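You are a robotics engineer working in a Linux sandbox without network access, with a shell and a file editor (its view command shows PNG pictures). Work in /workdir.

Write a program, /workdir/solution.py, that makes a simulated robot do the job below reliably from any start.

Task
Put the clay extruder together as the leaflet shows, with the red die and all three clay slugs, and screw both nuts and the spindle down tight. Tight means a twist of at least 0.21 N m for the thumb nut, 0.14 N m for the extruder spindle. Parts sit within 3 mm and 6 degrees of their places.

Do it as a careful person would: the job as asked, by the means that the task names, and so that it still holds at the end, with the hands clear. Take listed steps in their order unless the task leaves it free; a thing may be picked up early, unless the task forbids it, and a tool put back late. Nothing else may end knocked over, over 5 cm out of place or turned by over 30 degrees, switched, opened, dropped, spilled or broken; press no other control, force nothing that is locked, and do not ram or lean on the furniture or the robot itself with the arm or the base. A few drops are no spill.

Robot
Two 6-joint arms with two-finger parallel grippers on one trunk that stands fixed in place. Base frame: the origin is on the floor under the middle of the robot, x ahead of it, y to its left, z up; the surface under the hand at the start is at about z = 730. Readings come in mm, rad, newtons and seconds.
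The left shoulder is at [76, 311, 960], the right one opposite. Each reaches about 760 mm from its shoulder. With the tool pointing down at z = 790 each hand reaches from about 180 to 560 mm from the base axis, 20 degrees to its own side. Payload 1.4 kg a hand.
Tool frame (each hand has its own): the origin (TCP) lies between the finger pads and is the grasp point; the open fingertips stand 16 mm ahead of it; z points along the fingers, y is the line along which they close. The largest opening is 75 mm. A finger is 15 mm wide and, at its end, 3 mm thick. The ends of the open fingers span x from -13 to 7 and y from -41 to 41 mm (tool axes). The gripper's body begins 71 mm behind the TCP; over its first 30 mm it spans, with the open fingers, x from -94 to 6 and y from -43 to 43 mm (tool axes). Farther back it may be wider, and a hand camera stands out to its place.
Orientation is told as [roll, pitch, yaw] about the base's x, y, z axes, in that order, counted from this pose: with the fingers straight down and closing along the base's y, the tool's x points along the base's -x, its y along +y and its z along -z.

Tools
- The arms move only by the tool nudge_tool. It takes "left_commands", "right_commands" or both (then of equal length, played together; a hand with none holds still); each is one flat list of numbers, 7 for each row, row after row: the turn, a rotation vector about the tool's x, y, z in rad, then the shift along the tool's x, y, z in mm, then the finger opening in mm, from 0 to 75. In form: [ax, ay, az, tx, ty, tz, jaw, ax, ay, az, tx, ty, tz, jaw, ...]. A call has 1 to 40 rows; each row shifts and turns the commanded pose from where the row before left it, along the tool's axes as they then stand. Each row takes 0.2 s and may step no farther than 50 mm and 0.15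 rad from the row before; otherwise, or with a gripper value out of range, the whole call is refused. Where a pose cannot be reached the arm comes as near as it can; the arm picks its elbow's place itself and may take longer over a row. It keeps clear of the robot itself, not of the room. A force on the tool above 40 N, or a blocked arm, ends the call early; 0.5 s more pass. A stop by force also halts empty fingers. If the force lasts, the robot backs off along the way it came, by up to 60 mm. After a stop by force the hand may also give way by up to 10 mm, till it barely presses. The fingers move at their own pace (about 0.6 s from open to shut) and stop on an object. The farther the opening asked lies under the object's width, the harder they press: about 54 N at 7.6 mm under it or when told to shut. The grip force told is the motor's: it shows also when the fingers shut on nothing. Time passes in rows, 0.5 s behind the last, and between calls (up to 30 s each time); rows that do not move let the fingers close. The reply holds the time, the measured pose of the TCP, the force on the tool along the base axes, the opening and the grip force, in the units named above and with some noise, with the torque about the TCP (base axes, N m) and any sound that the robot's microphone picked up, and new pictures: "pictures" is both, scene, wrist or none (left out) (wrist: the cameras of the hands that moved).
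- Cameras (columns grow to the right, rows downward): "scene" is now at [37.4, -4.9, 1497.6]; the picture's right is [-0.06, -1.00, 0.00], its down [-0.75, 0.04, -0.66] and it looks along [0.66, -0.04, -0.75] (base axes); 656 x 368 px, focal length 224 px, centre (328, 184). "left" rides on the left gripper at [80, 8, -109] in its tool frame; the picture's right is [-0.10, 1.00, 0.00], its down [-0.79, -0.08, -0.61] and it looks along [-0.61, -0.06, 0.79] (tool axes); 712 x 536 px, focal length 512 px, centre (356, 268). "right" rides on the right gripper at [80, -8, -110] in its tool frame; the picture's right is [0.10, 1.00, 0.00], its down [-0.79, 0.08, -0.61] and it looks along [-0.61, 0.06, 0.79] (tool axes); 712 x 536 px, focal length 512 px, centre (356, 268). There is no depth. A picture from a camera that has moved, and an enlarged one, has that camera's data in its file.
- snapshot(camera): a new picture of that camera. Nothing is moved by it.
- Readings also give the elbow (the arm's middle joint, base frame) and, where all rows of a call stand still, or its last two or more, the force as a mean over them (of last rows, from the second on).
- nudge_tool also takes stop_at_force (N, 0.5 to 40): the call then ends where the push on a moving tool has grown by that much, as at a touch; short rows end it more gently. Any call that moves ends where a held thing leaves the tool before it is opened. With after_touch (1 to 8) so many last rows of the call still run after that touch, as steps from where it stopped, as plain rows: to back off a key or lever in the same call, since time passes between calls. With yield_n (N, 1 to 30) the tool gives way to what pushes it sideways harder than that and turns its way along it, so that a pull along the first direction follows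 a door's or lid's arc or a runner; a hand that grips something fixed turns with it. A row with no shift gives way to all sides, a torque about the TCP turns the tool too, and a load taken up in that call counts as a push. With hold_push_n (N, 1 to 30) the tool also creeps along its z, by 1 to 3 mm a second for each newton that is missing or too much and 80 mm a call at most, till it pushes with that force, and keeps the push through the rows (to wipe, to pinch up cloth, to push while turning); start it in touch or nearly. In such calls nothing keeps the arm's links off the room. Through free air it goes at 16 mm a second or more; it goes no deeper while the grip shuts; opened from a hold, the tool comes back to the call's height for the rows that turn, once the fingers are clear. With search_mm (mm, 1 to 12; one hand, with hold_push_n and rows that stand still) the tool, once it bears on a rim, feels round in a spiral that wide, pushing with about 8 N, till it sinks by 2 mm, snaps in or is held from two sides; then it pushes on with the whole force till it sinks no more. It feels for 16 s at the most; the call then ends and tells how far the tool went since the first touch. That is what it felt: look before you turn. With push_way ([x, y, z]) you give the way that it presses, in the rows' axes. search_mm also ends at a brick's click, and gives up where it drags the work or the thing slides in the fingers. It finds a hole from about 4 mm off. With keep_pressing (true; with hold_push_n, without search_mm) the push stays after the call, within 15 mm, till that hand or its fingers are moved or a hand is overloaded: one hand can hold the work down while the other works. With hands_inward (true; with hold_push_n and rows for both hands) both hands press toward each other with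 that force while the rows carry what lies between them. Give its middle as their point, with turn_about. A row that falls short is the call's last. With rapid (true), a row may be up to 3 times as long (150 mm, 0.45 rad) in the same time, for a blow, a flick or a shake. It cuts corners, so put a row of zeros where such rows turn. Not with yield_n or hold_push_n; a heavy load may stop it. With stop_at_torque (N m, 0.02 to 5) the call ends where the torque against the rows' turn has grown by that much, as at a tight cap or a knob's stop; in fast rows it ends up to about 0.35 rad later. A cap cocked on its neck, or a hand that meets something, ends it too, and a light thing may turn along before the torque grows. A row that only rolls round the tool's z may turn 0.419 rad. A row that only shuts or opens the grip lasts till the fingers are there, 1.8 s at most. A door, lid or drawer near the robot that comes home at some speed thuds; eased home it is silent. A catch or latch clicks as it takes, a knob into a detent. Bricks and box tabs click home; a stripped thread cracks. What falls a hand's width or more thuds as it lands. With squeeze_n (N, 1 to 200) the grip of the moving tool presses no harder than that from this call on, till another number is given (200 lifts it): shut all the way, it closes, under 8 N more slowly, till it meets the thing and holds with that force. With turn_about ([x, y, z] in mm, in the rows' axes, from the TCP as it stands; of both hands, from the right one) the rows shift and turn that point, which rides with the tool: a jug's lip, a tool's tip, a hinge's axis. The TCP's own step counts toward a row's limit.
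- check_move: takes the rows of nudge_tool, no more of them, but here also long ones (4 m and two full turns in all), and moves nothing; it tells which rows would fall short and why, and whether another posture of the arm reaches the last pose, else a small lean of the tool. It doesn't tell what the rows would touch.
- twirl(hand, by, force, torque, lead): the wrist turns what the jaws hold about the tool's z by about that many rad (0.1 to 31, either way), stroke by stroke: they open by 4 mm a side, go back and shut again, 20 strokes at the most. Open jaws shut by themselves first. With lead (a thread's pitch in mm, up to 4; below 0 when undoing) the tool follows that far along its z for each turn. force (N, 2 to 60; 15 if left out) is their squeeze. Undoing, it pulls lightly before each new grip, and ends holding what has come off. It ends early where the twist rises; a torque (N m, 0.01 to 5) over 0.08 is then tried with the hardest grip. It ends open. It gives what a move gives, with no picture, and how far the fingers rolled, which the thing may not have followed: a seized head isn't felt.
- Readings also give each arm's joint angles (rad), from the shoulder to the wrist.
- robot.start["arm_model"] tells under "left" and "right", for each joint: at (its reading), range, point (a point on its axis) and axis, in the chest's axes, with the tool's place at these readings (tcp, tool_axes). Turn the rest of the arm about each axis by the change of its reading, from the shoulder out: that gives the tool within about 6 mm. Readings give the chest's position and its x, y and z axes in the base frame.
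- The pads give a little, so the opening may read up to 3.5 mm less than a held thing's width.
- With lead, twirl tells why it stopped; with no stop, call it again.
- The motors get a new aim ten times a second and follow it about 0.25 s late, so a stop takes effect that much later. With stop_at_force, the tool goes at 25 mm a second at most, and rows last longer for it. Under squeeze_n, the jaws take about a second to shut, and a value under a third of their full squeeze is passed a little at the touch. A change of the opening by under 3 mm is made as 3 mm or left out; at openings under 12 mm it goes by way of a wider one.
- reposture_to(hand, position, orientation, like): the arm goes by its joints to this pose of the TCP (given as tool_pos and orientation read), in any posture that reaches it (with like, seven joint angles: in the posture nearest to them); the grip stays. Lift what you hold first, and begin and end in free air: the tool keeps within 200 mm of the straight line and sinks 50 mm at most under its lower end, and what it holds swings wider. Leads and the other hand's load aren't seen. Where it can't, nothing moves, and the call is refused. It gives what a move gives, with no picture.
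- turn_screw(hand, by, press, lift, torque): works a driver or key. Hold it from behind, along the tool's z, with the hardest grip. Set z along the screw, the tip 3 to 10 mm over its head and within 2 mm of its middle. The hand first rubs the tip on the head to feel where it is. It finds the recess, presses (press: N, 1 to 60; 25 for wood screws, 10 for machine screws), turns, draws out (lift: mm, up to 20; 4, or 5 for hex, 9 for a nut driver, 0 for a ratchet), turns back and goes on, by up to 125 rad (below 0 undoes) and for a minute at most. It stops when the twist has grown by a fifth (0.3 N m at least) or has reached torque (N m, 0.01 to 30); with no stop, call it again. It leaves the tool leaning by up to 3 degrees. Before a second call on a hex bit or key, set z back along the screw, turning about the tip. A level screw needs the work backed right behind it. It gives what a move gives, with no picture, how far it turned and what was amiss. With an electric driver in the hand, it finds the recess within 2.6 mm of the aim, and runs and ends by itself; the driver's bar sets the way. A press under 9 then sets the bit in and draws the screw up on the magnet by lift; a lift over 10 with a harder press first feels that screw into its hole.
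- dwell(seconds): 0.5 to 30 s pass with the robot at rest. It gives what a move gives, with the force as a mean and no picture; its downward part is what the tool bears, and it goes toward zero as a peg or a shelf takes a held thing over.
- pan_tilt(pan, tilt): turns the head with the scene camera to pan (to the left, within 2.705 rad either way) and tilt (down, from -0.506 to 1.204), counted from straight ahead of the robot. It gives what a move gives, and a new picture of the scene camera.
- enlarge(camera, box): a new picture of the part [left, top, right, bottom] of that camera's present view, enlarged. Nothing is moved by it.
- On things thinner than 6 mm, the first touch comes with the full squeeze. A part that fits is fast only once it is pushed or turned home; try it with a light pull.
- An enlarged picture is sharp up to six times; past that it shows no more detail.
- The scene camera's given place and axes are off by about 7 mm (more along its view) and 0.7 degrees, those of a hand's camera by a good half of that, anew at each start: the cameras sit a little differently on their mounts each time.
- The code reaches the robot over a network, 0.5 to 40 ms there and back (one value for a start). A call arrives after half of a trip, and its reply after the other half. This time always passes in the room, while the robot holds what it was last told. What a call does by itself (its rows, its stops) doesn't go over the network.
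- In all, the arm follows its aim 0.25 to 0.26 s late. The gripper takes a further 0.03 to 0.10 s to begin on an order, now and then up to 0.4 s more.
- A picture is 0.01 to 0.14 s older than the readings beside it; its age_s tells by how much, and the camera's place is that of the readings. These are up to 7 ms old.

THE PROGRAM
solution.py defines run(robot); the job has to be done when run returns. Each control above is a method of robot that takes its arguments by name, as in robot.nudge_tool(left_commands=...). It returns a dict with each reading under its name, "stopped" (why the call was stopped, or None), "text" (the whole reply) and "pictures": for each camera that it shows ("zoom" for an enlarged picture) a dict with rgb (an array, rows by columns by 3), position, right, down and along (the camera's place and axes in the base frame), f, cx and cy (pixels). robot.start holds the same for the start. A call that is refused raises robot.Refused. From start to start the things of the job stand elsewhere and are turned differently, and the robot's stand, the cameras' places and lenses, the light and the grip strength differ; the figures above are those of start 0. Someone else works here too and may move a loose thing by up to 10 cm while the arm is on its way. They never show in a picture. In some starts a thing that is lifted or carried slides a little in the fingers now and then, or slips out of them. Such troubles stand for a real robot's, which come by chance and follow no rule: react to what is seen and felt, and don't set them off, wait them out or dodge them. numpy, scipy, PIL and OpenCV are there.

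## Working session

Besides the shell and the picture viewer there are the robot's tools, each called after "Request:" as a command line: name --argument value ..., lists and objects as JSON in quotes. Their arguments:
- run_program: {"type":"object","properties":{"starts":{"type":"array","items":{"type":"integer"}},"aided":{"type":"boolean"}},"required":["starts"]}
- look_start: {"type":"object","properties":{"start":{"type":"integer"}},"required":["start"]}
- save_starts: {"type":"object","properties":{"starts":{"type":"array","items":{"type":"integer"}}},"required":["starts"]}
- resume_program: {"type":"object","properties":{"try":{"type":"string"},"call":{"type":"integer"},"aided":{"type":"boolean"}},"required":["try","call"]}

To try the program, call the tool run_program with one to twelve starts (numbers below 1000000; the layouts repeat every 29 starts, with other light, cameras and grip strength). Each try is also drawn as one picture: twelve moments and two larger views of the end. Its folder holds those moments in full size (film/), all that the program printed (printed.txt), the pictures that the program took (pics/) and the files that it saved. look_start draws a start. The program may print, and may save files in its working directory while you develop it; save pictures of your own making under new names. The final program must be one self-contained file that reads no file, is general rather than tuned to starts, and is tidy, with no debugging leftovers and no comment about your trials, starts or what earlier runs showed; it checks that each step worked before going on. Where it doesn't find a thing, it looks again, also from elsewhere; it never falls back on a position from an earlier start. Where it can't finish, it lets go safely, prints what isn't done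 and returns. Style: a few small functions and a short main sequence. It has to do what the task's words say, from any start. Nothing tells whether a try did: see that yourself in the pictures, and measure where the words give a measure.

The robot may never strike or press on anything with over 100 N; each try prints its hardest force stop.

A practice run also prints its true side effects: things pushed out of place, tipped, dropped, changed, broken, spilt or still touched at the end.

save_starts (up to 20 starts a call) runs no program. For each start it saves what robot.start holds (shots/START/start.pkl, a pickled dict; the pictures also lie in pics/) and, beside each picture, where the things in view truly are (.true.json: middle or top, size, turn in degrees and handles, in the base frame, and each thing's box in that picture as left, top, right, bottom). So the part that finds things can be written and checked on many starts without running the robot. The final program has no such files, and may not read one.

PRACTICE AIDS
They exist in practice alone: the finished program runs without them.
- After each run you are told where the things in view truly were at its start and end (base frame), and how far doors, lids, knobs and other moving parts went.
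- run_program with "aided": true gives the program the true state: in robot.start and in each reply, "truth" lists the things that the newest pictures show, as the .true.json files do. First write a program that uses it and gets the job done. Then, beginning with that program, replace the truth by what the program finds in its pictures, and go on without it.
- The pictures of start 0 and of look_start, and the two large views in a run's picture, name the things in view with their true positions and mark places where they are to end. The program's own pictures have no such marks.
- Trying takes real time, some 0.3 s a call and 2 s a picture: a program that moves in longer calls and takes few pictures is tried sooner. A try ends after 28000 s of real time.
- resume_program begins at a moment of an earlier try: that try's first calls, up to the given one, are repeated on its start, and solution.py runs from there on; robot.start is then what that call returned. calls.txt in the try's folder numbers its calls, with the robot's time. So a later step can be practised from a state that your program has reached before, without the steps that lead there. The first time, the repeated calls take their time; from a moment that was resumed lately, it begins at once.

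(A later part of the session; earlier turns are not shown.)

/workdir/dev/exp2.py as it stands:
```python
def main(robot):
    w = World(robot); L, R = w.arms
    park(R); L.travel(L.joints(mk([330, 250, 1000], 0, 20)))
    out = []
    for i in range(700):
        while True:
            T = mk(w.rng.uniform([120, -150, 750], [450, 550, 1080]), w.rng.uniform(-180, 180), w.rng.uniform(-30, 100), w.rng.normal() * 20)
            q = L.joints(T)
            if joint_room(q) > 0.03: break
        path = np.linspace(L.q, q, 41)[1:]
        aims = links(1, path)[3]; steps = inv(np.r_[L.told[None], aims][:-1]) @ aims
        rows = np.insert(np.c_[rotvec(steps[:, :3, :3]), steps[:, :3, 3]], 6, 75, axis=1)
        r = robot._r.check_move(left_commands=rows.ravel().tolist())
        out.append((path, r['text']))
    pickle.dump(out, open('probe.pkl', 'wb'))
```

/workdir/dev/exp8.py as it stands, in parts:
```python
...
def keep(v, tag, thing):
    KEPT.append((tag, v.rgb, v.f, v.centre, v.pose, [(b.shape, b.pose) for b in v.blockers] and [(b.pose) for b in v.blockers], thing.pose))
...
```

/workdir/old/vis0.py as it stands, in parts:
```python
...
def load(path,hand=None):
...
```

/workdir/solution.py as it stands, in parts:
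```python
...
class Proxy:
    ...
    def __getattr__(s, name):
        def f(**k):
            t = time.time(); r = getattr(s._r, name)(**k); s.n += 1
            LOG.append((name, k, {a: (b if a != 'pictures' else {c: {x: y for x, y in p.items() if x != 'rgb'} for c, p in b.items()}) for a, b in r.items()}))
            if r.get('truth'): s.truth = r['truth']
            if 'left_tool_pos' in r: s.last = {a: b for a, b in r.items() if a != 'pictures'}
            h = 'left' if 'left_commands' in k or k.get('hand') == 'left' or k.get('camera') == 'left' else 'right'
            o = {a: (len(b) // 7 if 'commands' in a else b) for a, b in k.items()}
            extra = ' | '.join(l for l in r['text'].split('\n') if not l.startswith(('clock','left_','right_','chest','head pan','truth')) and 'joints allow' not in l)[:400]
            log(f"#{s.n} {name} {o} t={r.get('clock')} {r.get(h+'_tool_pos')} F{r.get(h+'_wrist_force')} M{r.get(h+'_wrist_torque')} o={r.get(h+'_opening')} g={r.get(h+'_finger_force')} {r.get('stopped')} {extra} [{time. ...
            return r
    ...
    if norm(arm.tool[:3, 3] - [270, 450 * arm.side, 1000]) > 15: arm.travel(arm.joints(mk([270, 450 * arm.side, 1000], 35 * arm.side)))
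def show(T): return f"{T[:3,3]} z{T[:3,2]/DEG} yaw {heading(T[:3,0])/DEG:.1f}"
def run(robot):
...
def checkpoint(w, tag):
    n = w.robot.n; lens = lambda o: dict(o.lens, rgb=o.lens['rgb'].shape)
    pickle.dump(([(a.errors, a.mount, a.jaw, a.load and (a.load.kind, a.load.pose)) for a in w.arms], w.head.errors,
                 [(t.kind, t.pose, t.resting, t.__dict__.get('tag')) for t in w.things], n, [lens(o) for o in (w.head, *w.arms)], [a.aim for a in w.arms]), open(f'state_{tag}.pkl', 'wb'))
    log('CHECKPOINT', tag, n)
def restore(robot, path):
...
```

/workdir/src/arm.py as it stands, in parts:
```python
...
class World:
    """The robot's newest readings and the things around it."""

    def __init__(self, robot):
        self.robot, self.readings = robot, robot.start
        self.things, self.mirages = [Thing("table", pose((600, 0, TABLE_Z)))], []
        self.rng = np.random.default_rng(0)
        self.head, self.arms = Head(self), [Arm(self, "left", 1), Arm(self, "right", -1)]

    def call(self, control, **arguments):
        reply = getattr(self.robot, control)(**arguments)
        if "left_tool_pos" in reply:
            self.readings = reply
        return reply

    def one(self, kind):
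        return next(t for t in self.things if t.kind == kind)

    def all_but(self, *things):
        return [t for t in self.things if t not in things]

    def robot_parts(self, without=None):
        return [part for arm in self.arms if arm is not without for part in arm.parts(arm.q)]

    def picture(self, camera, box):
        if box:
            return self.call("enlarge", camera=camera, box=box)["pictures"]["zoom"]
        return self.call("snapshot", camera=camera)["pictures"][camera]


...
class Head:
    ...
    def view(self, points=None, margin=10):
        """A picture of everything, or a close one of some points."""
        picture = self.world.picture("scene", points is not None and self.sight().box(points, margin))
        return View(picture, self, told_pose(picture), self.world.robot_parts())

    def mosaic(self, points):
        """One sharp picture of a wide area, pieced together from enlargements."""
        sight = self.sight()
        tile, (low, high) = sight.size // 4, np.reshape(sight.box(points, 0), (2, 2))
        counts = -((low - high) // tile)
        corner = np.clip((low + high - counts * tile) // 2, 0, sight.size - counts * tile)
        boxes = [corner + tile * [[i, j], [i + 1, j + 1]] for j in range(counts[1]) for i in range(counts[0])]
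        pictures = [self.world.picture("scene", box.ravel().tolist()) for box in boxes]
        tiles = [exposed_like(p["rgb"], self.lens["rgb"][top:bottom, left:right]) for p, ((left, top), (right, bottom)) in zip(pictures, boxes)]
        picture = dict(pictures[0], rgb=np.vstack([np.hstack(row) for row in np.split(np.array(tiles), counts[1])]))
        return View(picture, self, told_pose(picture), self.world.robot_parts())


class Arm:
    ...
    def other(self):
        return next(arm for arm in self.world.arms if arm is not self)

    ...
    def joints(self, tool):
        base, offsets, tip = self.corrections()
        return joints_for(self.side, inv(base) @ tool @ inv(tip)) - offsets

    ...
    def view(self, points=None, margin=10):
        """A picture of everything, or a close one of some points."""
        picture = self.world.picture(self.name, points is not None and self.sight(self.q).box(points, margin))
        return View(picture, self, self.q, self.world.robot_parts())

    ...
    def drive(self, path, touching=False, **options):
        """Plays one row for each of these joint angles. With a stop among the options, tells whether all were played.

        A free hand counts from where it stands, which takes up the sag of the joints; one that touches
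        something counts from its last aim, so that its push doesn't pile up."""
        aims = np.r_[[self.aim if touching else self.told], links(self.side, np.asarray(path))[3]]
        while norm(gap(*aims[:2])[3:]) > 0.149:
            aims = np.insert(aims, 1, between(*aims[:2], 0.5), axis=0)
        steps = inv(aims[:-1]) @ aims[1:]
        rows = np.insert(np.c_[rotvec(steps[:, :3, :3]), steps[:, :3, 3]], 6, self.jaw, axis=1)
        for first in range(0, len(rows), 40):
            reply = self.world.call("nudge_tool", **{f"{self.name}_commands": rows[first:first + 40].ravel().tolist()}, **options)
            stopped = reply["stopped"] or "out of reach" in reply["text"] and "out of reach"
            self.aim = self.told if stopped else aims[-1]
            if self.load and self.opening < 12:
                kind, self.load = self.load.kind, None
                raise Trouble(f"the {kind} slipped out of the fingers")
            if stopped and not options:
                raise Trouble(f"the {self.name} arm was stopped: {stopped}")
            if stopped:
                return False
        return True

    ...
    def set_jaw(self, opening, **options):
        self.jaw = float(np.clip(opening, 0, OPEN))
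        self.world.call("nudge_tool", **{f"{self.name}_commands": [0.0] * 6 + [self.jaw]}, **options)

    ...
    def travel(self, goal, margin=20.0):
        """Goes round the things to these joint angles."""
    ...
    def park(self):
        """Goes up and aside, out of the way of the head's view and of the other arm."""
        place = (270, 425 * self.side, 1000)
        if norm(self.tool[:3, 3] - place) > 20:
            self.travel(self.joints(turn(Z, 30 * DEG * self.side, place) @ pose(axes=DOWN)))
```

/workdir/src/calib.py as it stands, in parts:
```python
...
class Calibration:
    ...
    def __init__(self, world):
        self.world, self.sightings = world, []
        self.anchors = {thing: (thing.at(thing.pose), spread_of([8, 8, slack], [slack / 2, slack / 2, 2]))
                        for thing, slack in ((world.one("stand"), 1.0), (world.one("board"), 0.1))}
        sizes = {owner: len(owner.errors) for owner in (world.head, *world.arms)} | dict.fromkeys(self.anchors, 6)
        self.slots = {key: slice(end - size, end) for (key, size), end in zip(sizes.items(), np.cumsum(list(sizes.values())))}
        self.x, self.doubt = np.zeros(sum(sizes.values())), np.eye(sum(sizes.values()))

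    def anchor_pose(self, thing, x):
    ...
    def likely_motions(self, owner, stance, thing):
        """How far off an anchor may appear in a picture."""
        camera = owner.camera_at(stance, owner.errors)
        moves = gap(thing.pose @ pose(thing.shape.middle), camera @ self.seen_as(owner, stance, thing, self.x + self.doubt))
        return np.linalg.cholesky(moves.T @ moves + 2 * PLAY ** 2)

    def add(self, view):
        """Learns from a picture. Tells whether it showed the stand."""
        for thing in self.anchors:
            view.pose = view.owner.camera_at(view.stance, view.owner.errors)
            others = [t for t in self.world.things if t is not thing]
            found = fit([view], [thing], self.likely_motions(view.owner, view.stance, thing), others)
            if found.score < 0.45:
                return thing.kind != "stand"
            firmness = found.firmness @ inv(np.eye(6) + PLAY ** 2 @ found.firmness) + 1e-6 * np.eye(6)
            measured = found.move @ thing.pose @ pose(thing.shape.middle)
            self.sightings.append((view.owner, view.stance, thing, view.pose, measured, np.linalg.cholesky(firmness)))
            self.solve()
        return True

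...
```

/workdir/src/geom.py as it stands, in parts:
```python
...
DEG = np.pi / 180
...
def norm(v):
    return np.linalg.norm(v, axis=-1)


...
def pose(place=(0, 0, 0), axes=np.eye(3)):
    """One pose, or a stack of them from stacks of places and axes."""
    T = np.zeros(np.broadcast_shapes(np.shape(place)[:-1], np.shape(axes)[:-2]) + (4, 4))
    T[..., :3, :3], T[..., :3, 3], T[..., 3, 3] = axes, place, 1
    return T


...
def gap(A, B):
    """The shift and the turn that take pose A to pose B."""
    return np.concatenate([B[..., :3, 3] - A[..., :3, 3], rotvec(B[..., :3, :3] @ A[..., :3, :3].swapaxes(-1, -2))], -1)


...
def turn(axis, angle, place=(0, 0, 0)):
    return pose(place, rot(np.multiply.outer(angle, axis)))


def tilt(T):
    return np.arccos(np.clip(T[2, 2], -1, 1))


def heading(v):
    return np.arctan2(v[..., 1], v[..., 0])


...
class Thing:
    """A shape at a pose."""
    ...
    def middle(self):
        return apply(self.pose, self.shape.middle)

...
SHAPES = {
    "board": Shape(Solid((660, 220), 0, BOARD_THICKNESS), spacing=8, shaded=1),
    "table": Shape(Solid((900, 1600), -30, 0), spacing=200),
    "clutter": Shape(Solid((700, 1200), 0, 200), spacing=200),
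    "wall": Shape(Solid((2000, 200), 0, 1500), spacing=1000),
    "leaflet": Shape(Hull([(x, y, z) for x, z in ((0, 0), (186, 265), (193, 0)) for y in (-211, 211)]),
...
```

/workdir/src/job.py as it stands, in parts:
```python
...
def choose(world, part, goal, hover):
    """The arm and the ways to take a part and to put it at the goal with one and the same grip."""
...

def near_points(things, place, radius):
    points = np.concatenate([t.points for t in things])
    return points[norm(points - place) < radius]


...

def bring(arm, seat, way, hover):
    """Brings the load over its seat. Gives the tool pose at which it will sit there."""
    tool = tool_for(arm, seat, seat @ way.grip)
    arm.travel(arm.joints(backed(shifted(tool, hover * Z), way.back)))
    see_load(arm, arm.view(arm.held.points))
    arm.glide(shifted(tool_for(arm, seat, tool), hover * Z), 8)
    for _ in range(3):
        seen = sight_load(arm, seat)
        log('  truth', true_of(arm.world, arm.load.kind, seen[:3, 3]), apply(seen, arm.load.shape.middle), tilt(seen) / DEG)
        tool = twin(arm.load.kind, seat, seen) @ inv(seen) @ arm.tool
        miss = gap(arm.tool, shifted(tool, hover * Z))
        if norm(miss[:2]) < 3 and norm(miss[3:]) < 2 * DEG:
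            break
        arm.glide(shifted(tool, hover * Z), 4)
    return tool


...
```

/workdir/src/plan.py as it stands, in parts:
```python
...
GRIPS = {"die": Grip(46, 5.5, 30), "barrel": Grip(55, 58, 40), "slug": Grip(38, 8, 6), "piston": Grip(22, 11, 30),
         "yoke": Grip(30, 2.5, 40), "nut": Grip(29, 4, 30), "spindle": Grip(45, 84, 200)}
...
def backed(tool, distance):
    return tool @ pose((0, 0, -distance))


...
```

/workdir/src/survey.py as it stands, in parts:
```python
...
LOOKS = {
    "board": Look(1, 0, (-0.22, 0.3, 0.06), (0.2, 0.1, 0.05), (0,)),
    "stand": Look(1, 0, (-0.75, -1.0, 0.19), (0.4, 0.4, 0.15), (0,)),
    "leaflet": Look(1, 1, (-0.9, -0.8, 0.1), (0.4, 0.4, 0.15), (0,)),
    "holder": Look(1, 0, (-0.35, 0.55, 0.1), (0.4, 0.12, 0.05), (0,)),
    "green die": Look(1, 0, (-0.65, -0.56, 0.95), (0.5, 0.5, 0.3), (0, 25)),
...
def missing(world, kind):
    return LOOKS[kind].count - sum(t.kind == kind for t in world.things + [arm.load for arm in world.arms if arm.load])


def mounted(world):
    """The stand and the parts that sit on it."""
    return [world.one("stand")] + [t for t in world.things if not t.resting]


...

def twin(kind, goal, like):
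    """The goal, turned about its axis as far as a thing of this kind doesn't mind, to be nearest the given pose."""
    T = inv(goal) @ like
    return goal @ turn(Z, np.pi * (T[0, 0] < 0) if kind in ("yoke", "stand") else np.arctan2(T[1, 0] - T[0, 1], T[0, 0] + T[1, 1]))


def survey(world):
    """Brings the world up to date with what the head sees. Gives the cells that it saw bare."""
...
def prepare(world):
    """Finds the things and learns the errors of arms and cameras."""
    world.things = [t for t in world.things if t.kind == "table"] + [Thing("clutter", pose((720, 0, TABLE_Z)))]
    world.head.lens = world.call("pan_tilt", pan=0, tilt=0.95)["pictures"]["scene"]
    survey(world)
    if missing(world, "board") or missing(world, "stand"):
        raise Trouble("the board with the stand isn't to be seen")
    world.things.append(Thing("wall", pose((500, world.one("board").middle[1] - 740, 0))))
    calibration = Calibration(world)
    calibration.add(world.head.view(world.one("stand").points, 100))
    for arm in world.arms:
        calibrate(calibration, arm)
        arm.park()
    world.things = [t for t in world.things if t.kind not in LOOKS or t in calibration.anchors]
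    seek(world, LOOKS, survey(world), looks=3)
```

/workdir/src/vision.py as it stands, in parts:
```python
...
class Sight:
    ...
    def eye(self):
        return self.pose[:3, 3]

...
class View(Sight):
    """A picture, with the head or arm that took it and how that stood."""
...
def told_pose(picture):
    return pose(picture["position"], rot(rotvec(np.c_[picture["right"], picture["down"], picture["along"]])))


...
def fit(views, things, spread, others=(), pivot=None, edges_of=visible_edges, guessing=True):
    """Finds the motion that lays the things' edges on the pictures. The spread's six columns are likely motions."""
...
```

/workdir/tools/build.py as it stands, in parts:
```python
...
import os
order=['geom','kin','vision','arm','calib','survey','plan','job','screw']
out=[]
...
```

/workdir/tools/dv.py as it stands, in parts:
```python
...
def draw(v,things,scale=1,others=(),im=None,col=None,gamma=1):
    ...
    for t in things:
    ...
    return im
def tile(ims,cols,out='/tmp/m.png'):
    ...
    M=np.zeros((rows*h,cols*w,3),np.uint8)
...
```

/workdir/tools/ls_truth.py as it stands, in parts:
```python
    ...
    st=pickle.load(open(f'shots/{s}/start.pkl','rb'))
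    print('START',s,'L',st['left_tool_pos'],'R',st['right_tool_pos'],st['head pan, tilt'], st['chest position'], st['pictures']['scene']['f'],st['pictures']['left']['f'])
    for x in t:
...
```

```bash
cd /workdir && python - <<'E'
s=open('src/arm.py').read()
s=s.replace('''        """One sharp picture of a wide area, pieced together from enlargements."""
''','''        """One sharp picture of a wide area, pieced together from enlargements."""
        self.lens = self.world.picture("scene", None)
''')
open('src/arm.py','w').write(s)
s=open('src/survey.py').read()
s=s.replace('''    world.head.lens = world.call("pan_tilt", pan=0, tilt=0.95)["pictures"]["scene"]
''','''    world.call("pan_tilt", pan=0, tilt=0.95)
''')
open('src/survey.py','w').write(s)
s=open('src/calib.py').read()
s=s.replace('''        self.x, self.doubt = np.zeros(sum(sizes.values())), np.eye(sum(sizes.values()))
''','''        self.x = np.concatenate([np.zeros(6) if key in self.anchors else key.errors for key in sizes])
        self.doubt = np.eye(len(self.x))
''')
s=s.replace("others = [t for t in self.world.things if t is not thing]\n            found = fit([view], [thing], self.likely_motions(view.owner, view.stance, thing), others)","found = fit([view], [thing], self.likely_motions(view.owner, view.stance, thing), self.world.all_but(thing))\n            log('  cal', thing.kind, round(found.score, 2), gap(pose(thing.middle), found.move @ pose(thing.middle)) / [1, 1, 1, DEG, DEG, DEG])")
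open('src/calib.py','w').write(s)
s=open('src/job.py').read()
a=s.index("def mounted(world):");b=s.index("def near_points")
s=s[:a]+s[b:]
a=s.index("def twin(");b=s.index("def bring")
s=s[:a]+s[b:]
open('src/job.py','w').write(s)
E
cp dev/common.py dev/common_old.py
cat > dev/common.py <<'E'
from main import *
import pickle, time, traceback, sys, os, json
np.set_printoptions(suppress=True, precision=2, linewidth=200)
LOGF = open('log.txt', 'w') if __name__ != 'common' else None
VIEWF = open('views.pkl', 'wb') if LOGF else None
def log(*a):
    print(*a, file=LOGF, flush=True)
def short(t): return t['name'].split()[-1]
class Proxy:
    def __init__(s, robot):
        s._r = robot; s.start = robot.start; s.Refused = robot.Refused; s.n = 0; s.truth = robot.start.get('truth'); s.known = {}
    def __getattr__(s, name):
        def f(**k):
            t = time.time(); r = getattr(s._r, name)(**k); s.n += 1
            if r.get('truth'): s.truth = r['truth']
            h = 'left' if 'left_commands' in k or k.get('hand') == 'left' or k.get('camera') == 'left' else 'right'
            o = {a: (len(b) // 7 if 'commands' in a else b) for a, b in k.items()}
            extra = ' | '.join(l for l in r['text'].split('\n') if not l.startswith(('clock','left_','right_','chest','head pan','truth')) and 'joints allow' not in l)[:400]
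            if name in ('snapshot', 'enlarge'): log(f"#{s.n} {name} {k['camera']} [{time.time()-t:.1f}s]")
            else: log(f"#{s.n} {name} {o} t={r.get('clock')} {r.get(h+'_tool_pos')} F{r.get(h+'_wrist_force')} M{r.get(h+'_wrist_torque')} o={r.get(h+'_opening')} g={r.get(h+'_finger_force')} {r.get('stopped')} {extra} [{time.time()-t:.1f}s]")
            return r
        return f
def state_of(w):
    lens = lambda o: dict(o.lens, rgb=o.lens['rgb'].shape)
    return dict(n=w.robot.n, arms=[(a.errors, a.mount, a.jaw, a.load and (a.load.kind, a.load.pose), a.aim) for a in w.arms], head=w.head.errors,
                things=[(t.kind, t.pose, t.resting) for t in w.things], lens=[lens(o) for o in (w.head, *w.arms)], truth=w.robot.truth,
                readings={a: b for a, b in w.readings.items() if a not in ('pictures', 'text', 'truth', 'arm_model')})
def world_of(robot, st):
    first = robot.start; robot.n = st['n']
    pics = {k: dict(l, rgb=np.zeros(l['rgb'], np.uint8)) for k, l in zip(('scene', 'left', 'right'), st['lens'])}
    robot.start = dict(st['readings'], pictures=pics)
    w = World(robot); robot.start = first; w.head.errors = st['head']
    for a, (e, m, j, l, aim) in zip(w.arms, st['arms']): a.errors, a.mount, a.jaw, a.load, a.aim = e, m, j, l and Thing(*l, resting=False), aim
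    w.things = [Thing(k, T, resting=r) for k, T, r in st['things']]
    return w
def checkpoint(w, tag):
    if LOGF: pickle.dump(state_of(w), open(f'state_{w.robot.n}.pkl', 'wb')); log('CHECKPOINT', tag, w.robot.n, round(time.process_time()))
def restore(robot, run, n): return world_of(robot, pickle.load(open(f'/workdir/runs/{run}/state_{n}.pkl', 'rb')))
if LOGF:
    _init = View.__init__
    def _record(s, picture, owner, stance, blockers):
        _init(s, picture, owner, stance, blockers)
        png = cv2.imencode('.png', np.clip(picture['rgb'], 0, 255).astype(np.uint8), [cv2.IMWRITE_PNG_COMPRESSION, 1])[1]
        pickle.dump(dict(state_of(owner.world), picture=dict(picture, rgb=png), owner=getattr(owner, 'name', 'head'), by=sys._getframe(2).f_code.co_name), VIEWF); VIEWF.flush()
    View.__init__ = _record
def truth_things(truth):
    out = []
    for t in truth:
        k = short(t)
        if k not in SHAPES or k == 'leaflet': continue
        T = turn(Z, t['yaw'] * DEG, t['centre']) @ pose((0, 0, -t['size'][2] / 2))
        th = Thing(k, T); th.tilt = t['tilt']; out.append(th)
        if k == 'board': out.append(Thing('holder', T @ pose((287, -37, 12))))
    return out
def show(T): return f"{T[:3,3]} z{T[:3,2]/DEG} yaw {heading(T[:3,0])/DEG:.1f}"
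def true_of(w, kind, near):
    c = [t for t in w.robot.truth or [] if t['name'].endswith(kind.split()[-1])]
    if c:
        t = min(c, key=lambda t: norm(np.subtract(t['centre'], near))); return t['centre'], t['yaw'], t['tilt']
def versus(w, t):
    r = true_of(w, t.kind, t.middle)
    return f"{t.kind} {t.middle.round(1)} tilt {tilt(t.pose) / DEG:.0f}" + (f" TRUE d{(t.middle - r[0]).round(1)} tilt {r[2]}" if r else '')
job = run
def run(robot):
    p = Proxy(robot)
    try: (main if 'main' in globals() else job)(p)
    except Exception: print(traceback.format_exc()[-900:])
E
cat > src/main.py <<'E'
from screw import *
def run(robot): pass
E
sed -i "s/'screw'\]/'screw','main']/" tools/build.py
cat > dev/offline.py <<'E'
import sys,json,pickle,time,builtins;sys.path[:0]=['/workdir/src','/workdir/dev','/workdir/tools']
builtins.log=print
import common
from common import *
builtins.versus=versus;builtins.true_of=true_of;builtins.checkpoint=lambda *a:None;builtins.show=show
from dv import draw,tile
class Still:
    start=None;truth=None
def records(run):
    f=open(f'/workdir/runs/{run}/views.pkl','rb')
    while True:
        try: yield pickle.load(f)
        except (EOFError,pickle.UnpicklingError): return
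def opened(r):
    w=world_of(Still(),r);w.robot.truth=r['truth']
    if 'picture' not in r: return w
    pic=dict(r['picture'],rgb=cv2.imdecode(r['picture']['rgb'],1));o=w.head if r['owner']=='head' else w.arms[r['owner']=='right']
    return w,View(pic,o,told_pose(pic) if o is w.head else o.q,w.robot_parts())
def at(run,n): return opened(next(r for r in records(run) if r['n']>=n))
def state(run,n): return opened(pickle.load(open(f'/workdir/runs/{run}/state_{n}.pkl','rb')))
def quiet(): builtins.log=lambda *a:None
E
cat > dev/exp13.py <<'E'
SEATS = {'die': (0, 53, 11), 'barrel': (0, 57, 17), 'slug': (0, 132, 16), 'piston': (0, 133, 15), 'yoke': (0, 160, 31), 'nut': (56, 181.5, 10), 'spindle': (0, 169, 18)}
def main(robot):
    w = World(robot); prepare(w); checkpoint(w, 'prepared')
    for t in w.things: log('THING', versus(w, t))
    print('missing', [k for k in LOOKS if missing(w, k)], 'cpu', round(time.process_time()))
    for part in [t for t in w.things if t.kind in GRIPS]:
        if part.kind not in ('nut', 'spindle') and tilt(part.pose) < 8 * DEG: continue
        x, z, hover = SEATS[part.kind]
        c = choose(w, part, w.one('stand').pose @ pose((x, 0, z)), hover)
        if not c: print('no way', versus(w, part)); continue
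        merit, arm, a, b = c; arm.other.park()
        log('PART', versus(w, part), arm.name, merit, a.back, 'pitch', np.arctan2(-a.grip[2, 0], -a.grip[2, 2]) / DEG)
        arm.set_jaw(GRIPS[part.kind].width + 14)
        arm.travel(arm.joints(backed(part.pose @ a.grip, a.back)))
        arm.view(); arm.view(part.points, 25)
E
python tools/build.py dev/common.py dev/exp13.py
```

```text
built 1603 lines
```

Request:
run_program --starts '[1,14,9,26,15,2]' --aided true

```text
start 1: the program ran to its end; ended at 139 s after 65 calls; force stops 0; side effects: none; picture: runs/032_start1/film.png
truly, at the start (base frame, mm): extruder stand middle [566.0, 74.0, 834.0], turned -35.0 degrees; extruder die middle [543.0, 448.0, 737.0], turned -25.0 degrees; extruder barrel middle [445.0, 279.0, 784.0], turned -142.0 degrees; clay slug middle [455.0, 197.0, 753.0], turned -90.0 degrees; clay slug middle [535.0, 195.0, 753.0], turned -90.0 degrees; clay slug middle [528.0, 269.0, 753.0], turned -108.0 degrees; extruder piston middle [397.0, -98.0, 748.0], turned 32.0 degrees; extruder yoke middle [523.0, -107.0, 752.0], turned 152.0 degrees; thumb nut middle [399.0, 2.0, 744.0], turned 96.0 degrees; thumb nut middle [421.0, 116.0, 751.0], turned 148.0 degrees; extruder spindle middle [481.0, -284.0, 750.0], turned 153.0 degrees; extruder die middle [444.0, 358.0, 749.0], turned -90.0 degrees; extruder board middle [520.0, 65.0, 753.0], turned -90.0 degrees; extruder die middle [596.0, 358.0, 749.0], turned -90.0 degrees
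truly, at the end (base frame, mm): extruder stand middle [566.0, 74.0, 834.0], turned -35.0 degrees; extruder die middle [543.0, 448.0, 737.0], turned -25.0 degrees; extruder barrel middle [445.0, 279.0, 784.0], turned -142.0 degrees; clay slug middle [455.0, 197.0, 753.0], turned -90.0 degrees; clay slug middle [535.0, 195.0, 753.0], turned -90.0 degrees; clay slug middle [528.0, 269.0, 753.0], turned -108.0 degrees; extruder piston middle [397.0, -98.0, 748.0], turned 32.0 degrees; extruder yoke middle [523.0, -107.0, 752.0], turned 152.0 degrees; thumb nut middle [399.0, 2.0, 744.0], turned 96.0 degrees; thumb nut middle [421.0, 116.0, 751.0], turned 148.0 degrees; extruder spindle middle [481.0, -284.0, 750.0], turned 153.0 degrees; extruder board middle [520.0, 65.0, 753.0], turned -90.0 degrees; leaflet middle [784.0, 69.0, 863.0], turned -92.0 degrees; extruder die middle [596.0, 358.0, 749.0], turned -90.0 degrees
missing [] cpu 69

start 14: the program ran to its end; ended at 147 s after 75 calls; force stops 0; side effects: none; picture: runs/032_start14/film.png
truly, at the start (base frame, mm): extruder stand middle [420.0, -85.0, 834.0], turned -90.0 degrees; extruder die middle [432.0, 291.0, 737.0], turned -74.0 degrees; extruder barrel middle [385.0, 126.0, 784.0], turned -90.0 degrees; clay slug middle [542.0, 26.0, 748.0], turned 113.0 degrees; clay slug middle [473.0, 53.0, 753.0], turned -116.0 degrees; clay slug middle [335.0, 9.0, 753.0], turned -3.0 degrees; extruder piston middle [521.0, -68.0, 753.0], turned 17.0 degrees; extruder yoke middle [536.0, -307.0, 751.0], turned -35.0 degrees; thumb nut middle [541.0, -150.0, 744.0], turned 74.0 degrees; thumb nut middle [294.0, -83.0, 745.0], turned -90.0 degrees; extruder spindle middle [295.0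, -342.0, 751.0], turned 169.0 degrees; extruder die middle [344.0, 208.0, 749.0], turned -90.0 degrees; extruder board middle [420.0, -85.0, 753.0], turned -90.0 degrees; extruder die middle [496.0, 208.0, 749.0], turned -90.0 degrees; leaflet middle [740.0, -178.0, 863.0], turned -91.0 degrees
truly, at the end (base frame, mm): extruder stand middle [420.0, -85.0, 834.0], turned -90.0 degrees; extruder die middle [432.0, 291.0, 737.0], turned -74.0 degrees; extruder barrel middle [385.0, 126.0, 784.0], turned -90.0 degrees; clay slug middle [542.0, 26.0, 748.0], turned 113.0 degrees; clay slug middle [473.0, 53.0, 753.0], turned -116.0 degrees; clay slug middle [335.0, 9.0, 753.0], turned -3.0 degrees; extruder piston middle [521.0, -68.0, 753.0], turned 17.0 degrees; extruder yoke middle [536.0, -307.0, 751.0], turned -35.0 degrees; thumb nut middle [541.0, -150.0, 744.0], turned 74.0 degrees; thumb nut middle [294.0, -83.0, 745.0], turned -90.0 degrees; extruder spindle middle [295.0, -342.0, 751.0], turned 169.0 degrees; extruder board middle [420.0, -85.0, 753.0], turned -90.0 degrees; extruder die middle [496.0, 208.0, 749.0], turned -90.0 degrees; leaflet middle [740.0, -178.0, 863.0], turned -91.0 degrees
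missing [] cpu 62

start 9: the program ran to its end; ended at 210 s after 82 calls; force stops 0; side effects: none; picture: runs/032_start9/film.png
truly, at the start (base frame, mm): extruder stand middle [517.0, 11.0, 834.0], turned -94.0 degrees; extruder die middle [485.0, 378.0, 737.0], turned 27.0 degrees; extruder barrel middle [495.0, 224.0, 784.0], turned -94.0 degrees; clay slug middle [486.0, 148.0, 753.0], turned -25.0 degrees; clay slug middle [568.0, 182.0, 753.0], turned -160.0 degrees; clay slug middle [637.0, 180.0, 753.0], turned 42.0 degrees; extruder piston middle [635.0, -40.0, 749.0], turned -63.0 degrees; extruder yoke middle [631.0, -190.0, 745.0], turned 87.0 degrees; thumb nut middle [438.0, 94.0, 751.0], turned -93.0 degrees; thumb nut middle [412.0, -101.0, 751.0], turned -16.0 degrees; extruder spindle middle [509.0, -275.0, 757.0], turned -55.0 degrees; extruder die middle [459.0, 309.0, 749.0], turned -94.0 degrees
truly, at the end (base frame, mm): extruder stand middle [517.0, 11.0, 834.0], turned -94.0 degrees; extruder die middle [485.0, 378.0, 737.0], turned 27.0 degrees; extruder barrel middle [495.0, 224.0, 784.0], turned -94.0 degrees; clay slug middle [486.0, 148.0, 753.0], turned -25.0 degrees; clay slug middle [568.0, 182.0, 753.0], turned -160.0 degrees; clay slug middle [637.0, 180.0, 753.0], turned 42.0 degrees; extruder piston middle [635.0, -40.0, 749.0], turned -63.0 degrees; extruder yoke middle [631.0, -190.0, 745.0], turned 87.0 degrees; thumb nut middle [438.0, 94.0, 751.0], turned -93.0 degrees; thumb nut middle [412.0, -101.0, 751.0], turned -16.0 degrees; extruder spindle middle [509.0, -275.0, 757.0], turned -55.0 degrees; extruder board middle [517.0, 11.0, 753.0], turned -94.0 degrees; leaflet middle [859.0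, 12.0, 863.0], turned -70.0 degrees; extruder die middle [459.0, 309.0, 749.0], turned -94.0 degrees; extruder die middle [611.0, 299.0, 749.0], turned -94.0 degrees
missing [] cpu 140
no way yoke [ 625.4 -195.1  745.2] tilt 24 TRUE d[-5.6 -5.1  0.2] tilt 25

start 26: the program ran to its end; ended at 161 s after 75 calls; force stops 0; side effects: none; picture: runs/032_start26/film.png
truly, at the start (base frame, mm): extruder stand middle [470.0, 65.0, 834.0], turned -90.0 degrees; extruder die middle [470.0, 358.0, 749.0], turned -90.0 degrees; extruder barrel middle [435.0, 276.0, 784.0], turned -90.0 degrees; clay slug middle [616.0, 232.0, 741.0], turned -83.0 degrees; clay slug middle [588.0, 160.0, 749.0], turned -139.0 degrees; clay slug middle [489.0, 191.0, 753.0], turned -115.0 degrees; extruder piston middle [348.0, -44.0, 749.0], turned 56.0 degrees; extruder yoke middle [590.0, -83.0, 750.0], turned 59.0 degrees; thumb nut middle [497.0, -177.0, 751.0], turned -32.0 degrees; thumb nut middle [349.0, 16.0, 744.0], turned 29.0 degrees; extruder spindle middle [526.0, -250.0, 757.0], turned 8.0 degrees; extruder die middle [394.0, 358.0, 749.0], turned -90.0 degrees; extruder die middle [546.0, 358.0, 749.0], turned -90.0 degrees
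truly, at the end (base frame, mm): extruder stand middle [470.0, 65.0, 834.0], turned -90.0 degrees; clay slug middle [616.0, 232.0, 741.0], turned -83.0 degrees; clay slug middle [588.0, 160.0, 749.0], turned -139.0 degrees; extruder piston middle [348.0, -44.0, 749.0], turned 56.0 degrees; extruder yoke middle [590.0, -83.0, 750.0], turned 59.0 degrees; thumb nut middle [497.0, -177.0, 751.0], turned -32.0 degrees; thumb nut middle [349.0, 16.0, 744.0], turned 29.0 degrees; extruder spindle middle [526.0, -250.0, 757.0], turned 8.0 degrees; extruder board middle [470.0, 65.0, 753.0], turned -90.0 degrees; extruder die middle [394.0, 358.0, 749.0], turned -90.0 degrees; extruder die middle [546.0, 358.0, 749.0], turned -90.0 degrees; leaflet middle [761.0, 44.0, 863.0], turned -89.0 degrees
missing [] cpu 82

start 15: the program ran to its end; ended at 139 s after 61 calls; force stops 0; side effects: none; picture: runs/032_start15/film.png
truly, at the start (base frame, mm): extruder stand middle [420.0, 115.0, 834.0], turned -90.0 degrees; extruder die middle [420.0, 408.0, 749.0], turned -90.0 degrees; extruder barrel middle [410.0, 486.0, 772.0], turned -81.0 degrees; clay slug middle [359.0, 309.0, 753.0], turned 9.0 degrees; clay slug middle [551.0, 297.0, 741.0], turned -98.0 degrees; clay slug middle [467.0, 273.0, 753.0], turned 174.0 degrees; extruder piston middle [313.0, -41.0, 753.0], turned 126.0 degrees; extruder yoke middle [505.0, -116.0, 752.0], turned 171.0 degrees; thumb nut middle [516.0, 160.0, 751.0], turned -12.0 degrees; thumb nut middle [297.0, 101.0, 742.0], turned -179.0 degrees; extruder spindle middle [340.0, -288.0, 745.0], turned 172.0 degrees; extruder board middle [420.0, 115.0, 753.0], turned -90.0 degrees; extruder die middle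 [344.0, 408.0, 749.0], turned -90.0 degrees; extruder die middle [496.0, 408.0, 749.0], turned -90.0 degrees
truly, at the end (base frame, mm): extruder stand middle [420.0, 115.0, 834.0], turned -90.0 degrees; extruder die middle [420.0, 408.0, 749.0], turned -90.0 degrees; clay slug middle [359.0, 309.0, 753.0], turned 9.0 degrees; clay slug middle [467.0, 273.0, 753.0], turned 174.0 degrees; extruder piston middle [313.0, -41.0, 753.0], turned 126.0 degrees; extruder yoke middle [505.0, -116.0, 752.0], turned 171.0 degrees; thumb nut middle [516.0, 160.0, 751.0], turned -12.0 degrees; thumb nut middle [297.0, 101.0, 742.0], turned -179.0 degrees; extruder spindle middle [340.0, -288.0, 745.0], turned 172.0 degrees; extruder board middle [420.0, 115.0, 753.0], turned -90.0 degrees; extruder die middle [344.0, 408.0, 749.0], turned -90.0 degrees; blue t-shirt middle [628.0, -476.0, 762.0], its own corners (two of the hem, then the upper outer ends) [[549.0, -480.0, 731.0], [621.0, -472.0, 731.0], [677.0, -574.0, 731.0], [573.0, -399.0, 731.0]], the middle of its top edge [712.0, -498.0, 735.0], 20% lying open
missing [] cpu 85

start 2: the program ran to its end; ended at 161 s after 82 calls; force stops 0; side effects: none; picture: runs/032_start2/film.png
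truly, at the start (base frame, mm): extruder stand middle [520.0, -35.0, 834.0], turned -90.0 degrees; extruder die middle [477.0, 348.0, 737.0], turned -23.0 degrees; extruder barrel middle [565.0, 181.0, 784.0], turned 109.0 degrees; clay slug middle [430.0, 48.0, 753.0], turned -28.0 degrees; clay slug middle [451.0, 149.0, 753.0], turned -111.0 degrees; clay slug middle [643.0, 152.0, 748.0], turned -139.0 degrees; extruder piston middle [400.0, -227.0, 749.0], turned 80.0 degrees; extruder yoke middle [618.0, -233.0, 752.0], turned 9.0 degrees; thumb nut middle [429.0, -70.0, 751.0], turned 113.0 degrees; thumb nut middle [641.0, -25.0, 744.0], turned 118.0 degrees; extruder spindle middle [561.0, -381.0, 751.0], turned -73.0 degrees; extruder die middle [444.0, 258.0, 749.0], turned -90.0 degrees; extruder board middle [520.0, -35.0, 753.0], turned -90.0 degrees; extruder die middle [596.0, 258.0, 749.0], turned -90.0 degrees
truly, at the end (base frame, mm): extruder stand middle [520.0, -35.0, 834.0], turned -90.0 degrees; extruder die middle [477.0, 348.0, 737.0], turned -23.0 degrees; extruder barrel middle [513.0, 124.0, 784.0], turned 111.0 degrees; clay slug middle [430.0, 48.0, 753.0], turned -28.0 degrees; clay slug middle [451.0, 149.0, 753.0], turned -111.0 degrees; clay slug middle [643.0, 152.0, 748.0], turned -139.0 degrees; extruder piston middle [400.0, -227.0, 749.0], turned 80.0 degrees; extruder yoke middle [618.0, -233.0, 752.0], turned 9.0 degrees; thumb nut middle [429.0, -70.0, 751.0], turned 113.0 degrees; thumb nut middle [641.0, -25.0, 744.0], turned 118.0 degrees; extruder board middle [520.0, -35.0, 753.0], turned -90.0 degrees; extruder die middle [444.0, 258.0, 749.0], turned -90.0 degrees; extruder die middle [596.0, 258.0, 749.0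], turned -90.0 degrees
missing [] cpu 83
```

```bash
cd /workdir && for n in 1 14 9 2; do echo == $n; grep -E "^(THING|PART)" runs/032_start$n/log.txt | grep -v -E "table|wall|holder" | cut -c1-130; done; cat > /tmp/t.py <<'E'
import sys;sys.path.insert(0,'/workdir/dev')
from offline import *
for r in records('032_start2'):
    b=[t['centre'] for t in r['truth'] if 'barrel' in t['name']]
    print(r['n'],r['by'],r['owner'],r['readings']['clock'],r['readings']['left_tool_pos'],b)
E
python /tmp/t.py | head -20
```

```text
== 1
THING board [523.3  60.  736. ] tilt 0
THING stand [568.8  68.7 834.7] tilt 0 TRUE d[ 2.8 -5.3  0.7] tilt 0
THING leaflet [793.1  63.7 862.5] tilt 0
THING green die [602.4 352.7 749. ] tilt 0 TRUE d[ 6.4 -5.3  0. ] tilt 0
THING yellow die [450.  354.2 749.1] tilt 0 TRUE d[ 6.  -3.8  0.1] tilt 0
THING spindle [ 481.9 -290.3  749.2] tilt 87 TRUE d[ 0.9 -6.3 -0.8] tilt 86
THING die [550.2 443.3 737. ] tilt 0 TRUE d[ 7.2 -4.7  0. ] tilt 0
THING yoke [ 524.6 -112.2  752. ] tilt 0 TRUE d[ 1.6 -5.2 -0. ] tilt 0
THING barrel [450.3 275.2 784. ] tilt 0 TRUE d[ 5.3 -3.8  0. ] tilt 0
THING piston [ 398.6 -101.7  748.6] tilt 27 TRUE d[ 1.6 -3.7  0.6] tilt 27
THING slug [533.4 264.4 753. ] tilt 0 TRUE d[ 5.4 -4.6  0. ] tilt 0
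THING slug [459.5 193.  753. ] tilt 0 TRUE d[ 4.5 -4.   0. ] tilt 0
THING slug [539.7 190.2 753. ] tilt 0 TRUE d[ 4.7 -4.8  0. ] tilt 0
THING nut [424.4 112.2 751.5] tilt 0 TRUE d[ 3.4 -3.8  0.5] tilt 0
THING nut [398.5  -1.5 741.8] tilt 16 TRUE d[-0.5 -3.5 -2.2] tilt 49
PART spindle [ 481.9 -290.3  749.2] tilt 87 TRUE d[ 0.9 -6.3 -0.8] tilt 86 right 1.450833399516866 55.0 pitch 100.0
PART piston [ 398.6 -101.7  748.6] tilt 27 TRUE d[ 1.6 -3.7  0.6] tilt 27 left 1.052521224501104 55.0 pitch 29.999999999999996
PART nut [424.4 112.2 751.5] tilt 0 TRUE d[ 3.4 -3.8  0.5] tilt 0 left 1.38375836796352 55.0 pitch 29.999999999999996
PART nut [398.5  -1.5 741.8] tilt 16 TRUE d[-0.5 -3.5 -2.2] tilt 49 left 1.29092250033099 55.0 pitch 29.999999999999996
== 14
THING board [419.1 -84.  736. ] tilt 0
THING stand [418.7 -83.8 834.6] tilt 0 TRUE d[-1.3  1.2  0.6] tilt 0
THING leaflet [ 744.2 -175.2  862.5] tilt 0
THING green die [493.  209.7 749.1] tilt 0 TRUE d[-3.   1.7  0.1] tilt 0
THING yellow die [340.9 208.8 749.1] tilt 0 TRUE d[-3.1  0.8  0.1] tilt 0
THING spindle [ 295.8 -342.4  750.7] tilt 71 TRUE d[ 0.8 -0.4 -0.3] tilt 70
THING die [428.4 292.4 737.1] tilt 0 TRUE d[-3.6  1.4  0.1] tilt 0
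THING yoke [ 536.7 -305.8  750.6] tilt 9 TRUE d[ 0.7  1.2 -0.4] tilt 10
THING barrel [382.9 127.2 784.1] tilt 0 TRUE d[-2.1  1.2  0.1] tilt 0
THING piston [520.  -66.3 753.5] tilt 0 TRUE d[-1.   1.7  0.5] tilt 0
THING slug [540.6  27.5 747.5] tilt 25 TRUE d[-1.4  1.5 -0.5] tilt 27
THING slug [471.2  54.6 753. ] tilt 0 TRUE d[-1.8  1.6  0. ] tilt 0
THING slug [333.3   9.6 753. ] tilt 0 TRUE d[-1.7  0.6  0. ] tilt 0
THING nut [ 533.3 -145.8  749.5] tilt 35 TRUE d[-7.7  4.2  5.5] tilt 50
THING nut [292.5 -83.2 744.8] tilt 90 TRUE d[-1.5 -0.2 -0.2] tilt 90
PART spindle [ 295.8 -342.4  750.7] tilt 71 TRUE d[ 0.8 -0.4 -0.3] tilt 70 right 1.4945351444669464 55.0 pitch 70.0
PART yoke [ 536.7 -305.8  750.6] tilt 9 TRUE d[ 0.7  1.2 -0.4] tilt 10 right 1.3036971392586958 55.0 pitch 19.999999999999996
PART slug [540.6  27.5 747.5] tilt 25 TRUE d[-1.4  1.5 -0.5] tilt 27 left 1.460252323578537 55.0 pitch 59.99999999999999
PART nut [ 533.3 -145.8  749.5] tilt 35 TRUE d[-7.7  4.2  5.5] tilt 50 right 1.4752473819007652 55.0 pitch 70.0
PART nut [292.5 -83.2 744.8] tilt 90 TRUE d[-1.5 -0.2 -0.2] tilt 90 left 0.39775028621232955 55.0 pitch 89.99999999999999
== 9
THING board [512.8   7.9 736. ] tilt 0
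THING stand [512.4   7.9 834.7] tilt 0 TRUE d[-4.6 -3.1  0.7] tilt 0
THING green die [609.7 295.2 749. ] tilt 0 TRUE d[-1.3 -3.8  0. ] tilt 0
THING yellow die [457.9 306.1 749.1] tilt 0 TRUE d[-1.1 -2.9  0.1] tilt 0
THING spindle [ 502.6 -278.6  755.9] tilt 79 TRUE d[-6.4 -3.6 -1.1] tilt 78
THING die [483.9 375.6 737. ] tilt 0 TRUE d[-1.1 -2.4  0. ] tilt 0
THING yoke [ 625.4 -195.1  745.2] tilt 24 TRUE d[-5.6 -5.1  0.2] tilt 25
THING barrel [493.2 221.4 784.1] tilt 0 TRUE d[-1.8 -2.6  0.1] tilt 0
THING slug [483.6 144.7 753. ] tilt 0 TRUE d[-2.4 -3.3  0. ] tilt 0
THING slug [565.3 178.  753. ] tilt 0 TRUE d[-2.7 -4.   0. ] tilt 0
THING slug [634.4 176.1 753. ] tilt 1 TRUE d[-2.6 -3.9 -0. ] tilt 0
THING nut [434.5  91.9 751.5] tilt 0 TRUE d[-3.5 -2.1  0.5] tilt 0
THING nut [ 406.3 -104.1  751.5] tilt 0 TRUE d[-5.7 -3.1  0.5] tilt 0
THING piston [630.5 -42.6 748.6] tilt 27 TRUE d[-4.5 -2.6 -0.4] tilt 30
THING leaflet [862.8  -4.7 862.5] tilt 0
PART spindle [ 502.6 -278.6  755.9] tilt 79 TRUE d[-6.4 -3.6 -1.1] tilt 78 right 1.4508809850943254 55.0 pitch 89.99999999999999
PART nut [434.5  91.9 751.5] tilt 0 TRUE d[-3.5 -2.1  0.5] tilt 0 left 1.370425084268294 55.0 pitch 29.999999999999996
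PART nut [ 406.3 -104.1  751.5] tilt 0 TRUE d[-5.7 -3.1  0.5] tilt 0 right 1.353782889141442 55.0 pitch 40.0
PART piston [630.5 -42.6 748.6] tilt 27 TRUE d[-4.5 -2.6 -0.4] tilt 30 right 0.9897311909574243 55.0 pitch 70.0
== 2
THING board [517.4 -39.5 736. ] tilt 0
THING stand [516.9 -39.4 834.6] tilt 0 TRUE d[-3.1 -4.4  0.6] tilt 0
THING leaflet [876.3 -36.3 862.5] tilt 0
THING green die [595.  253.4 749. ] tilt 0 TRUE d[-1.  -4.6  0. ] tilt 0
THING yellow die [442.9 254.3 749.1] tilt 0 TRUE d[-1.1 -3.7  0.1] tilt 0
THING spindle [ 557.2 -387.9  750.4] tilt 71 TRUE d[-3.8 -6.9 -0.6] tilt 70
THING die [476.4 344.2 737. ] tilt 0 TRUE d[-0.6 -3.8  0. ] tilt 0
THING yoke [ 614.6 -238.4  751.9] tilt 0 TRUE d[-3.4 -5.4 -0.1] tilt 0
THING barrel [563.6 176.6 784. ] tilt 0 TRUE d[-1.4 -4.4  0. ] tilt 0
THING piston [ 396.4 -231.   748.9] tilt 28 TRUE d[-3.6 -4.  -0.1] tilt 32
THING slug [427.7  44.1 753. ] tilt 0 TRUE d[-2.3 -3.9  0. ] tilt 0
THING slug [640.9 146.6 747.6] tilt 26 TRUE d[-2.1 -5.4 -0.4] tilt 27
THING slug [449.3 145.2 753. ] tilt 0 TRUE d[-1.7 -3.8  0. ] tilt 0
THING nut [632.  -29.8 749.2] tilt 30 TRUE d[-9.  -4.8  5.2] tilt 49
THING nut [426.  -73.9 751.5] tilt 0 TRUE d[-3.  -3.9  0.5] tilt 0
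PART spindle [ 557.2 -387.9  750.4] tilt 71 TRUE d[-3.8 -6.9 -0.6] tilt 70 right 1.3693173509496914 55.0 pitch 55.0
PART piston [ 396.4 -231.   748.9] tilt 28 TRUE d[-3.6 -4.  -0.1] tilt 32 right 1.0648825326609783 85.0 pitch -40.0
PART slug [640.9 146.6 747.6] tilt 26 TRUE d[-2.1 -5.4 -0.4] tilt 27 left 1.0334173214121214 120.0 pitch 55.0
PART nut [632.  -29.8 749.2] tilt 30 TRUE d[-9.  -4.8  5.2] tilt 49 right 1.3803242297510325 55.0 pitch 70.0
PART nut [426.  -73.9 751.5] tilt 0 TRUE d[-3.  -3.9  0.5] tilt 0 right 1.3831111695973786 55.0 pitch 29.999999999999996
16 survey head 5.8 [271.0, 425.4, 999.2] [[565.0, 181.0, 784.0]]
17 prepare head 5.8 [271.0, 425.4, 999.2] [[565.0, 181.0, 784.0]]
19 calibrate left 41.1 [481.3, 242.2, 890.0] [[565.0, 181.0, 784.0]]
21 calibrate left 42.8 [454.1, 158.1, 886.9] [[565.0, 181.0, 784.0]]
23 calibrate left 48.5 [408.0, -52.1, 927.7] [[565.0, 181.0, 784.0]]
25 calibrate left 53.2 [286.1, 40.0, 991.6] [[565.0, 181.0, 784.0]]
27 calibrate left 55.6 [327.5, 39.3, 1014.5] [[565.0, 181.0, 784.0]]
29 calibrate left 57.5 [360.7, 94.4, 1014.9] [[565.0, 181.0, 784.0]]
31 calibrate left 59.6 [356.2, 33.0, 1015.5] [[565.0, 181.0, 784.0]]
34 calibrate right 67.6 [266.5, 429.5, 995.1] [[565.0, 181.0, 784.0]]
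36 calibrate right 69.5 [266.5, 429.5, 995.1] [[565.0, 181.0, 784.0]]
38 calibrate right 75.3 [266.5, 429.4, 995.1] [[565.0, 181.0, 784.0]]
40 calibrate right 77.6 [266.5, 429.5, 995.1] [[565.0, 181.0, 784.0]]
42 calibrate right 80.2 [266.4, 429.4, 995.1] [[565.0, 181.0, 784.0]]
44 calibrate right 83.2 [266.4, 429.4, 995.1] [[565.0, 181.0, 784.0]]
46 calibrate right 85.0 [266.4, 429.4, 995.1] [[565.0, 181.0, 784.0]]
60 survey head 89.1 [266.4, 429.4, 995.2] [[565.0, 181.0, 784.0]]
63 main right 125.5 [266.3, 429.5, 995.3] [[565.0, 181.0, 784.0]]
64 main right 125.5 [266.3, 429.5, 995.3] [[565.0, 181.0, 784.0]]
67 main right 130.6 [266.3, 429.5, 995.3] [[565.0, 181.0, 784.0]]
```

```bash
cd /workdir && python /tmp/t.py | tail -8; cat > /tmp/t.py <<'E'
import sys;sys.path.insert(0,'/workdir/dev')
from offline import *
ims=[];keep=[]
for n in (1,14,26,15,2,9):
    R=[r for r in records(f'032_start{n}') if r['by']=='main'];parts=[l.split() for l in open(f'/workdir/runs/032_start{n}/log.txt') if l.startswith('PART')]
    for i,p in enumerate(parts):
        w,v=opened(R[2*i+1]);mid=np.array([float(x) for x in ' '.join(p).split('[')[1].split(']')[0].split()])
        t=min(w.things,key=lambda t:norm(t.middle-mid));tr=true_of(w,t.kind,mid)
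        keep.append((n,R[2*i],R[2*i+1],w.things.index(t),tr))
        if t.kind=='nut' and tr[2] or t.kind in('slug','piston') and n in(26,2):
            im=draw(v,[t],0.62,gamma=.6);cv2.putText(im,f'{n} {t.kind} {tr[2]}',(5,15),0,.5,(0,0,255));ims.append(im)
pickle.dump(keep,open('/tmp/looks.pkl','wb'));tile(ims,4)
E
python /tmp/t.py
```

```text
67 main right 130.6 [266.3, 429.5, 995.3] [[565.0, 181.0, 784.0]]
68 main right 130.6 [266.3, 429.5, 995.3] [[565.0, 181.0, 784.0]]
72 main left 139.9 [585.5, 167.7, 865.8] [[513.0, 124.0, 784.0]]
73 main left 139.9 [585.5, 167.7, 865.8] [[513.0, 124.0, 784.0]]
77 main right 150.4 [268.3, 428.7, 997.4] [[513.0, 124.0, 784.0]]
78 main right 150.4 [268.3, 428.7, 997.4] [[513.0, 124.0, 784.0]]
81 main right 160.6 [268.3, 428.6, 997.4] [[513.0, 124.0, 784.0]]
82 main right 160.6 [268.3, 428.6, 997.4] [[513.0, 124.0, 784.0]]
```

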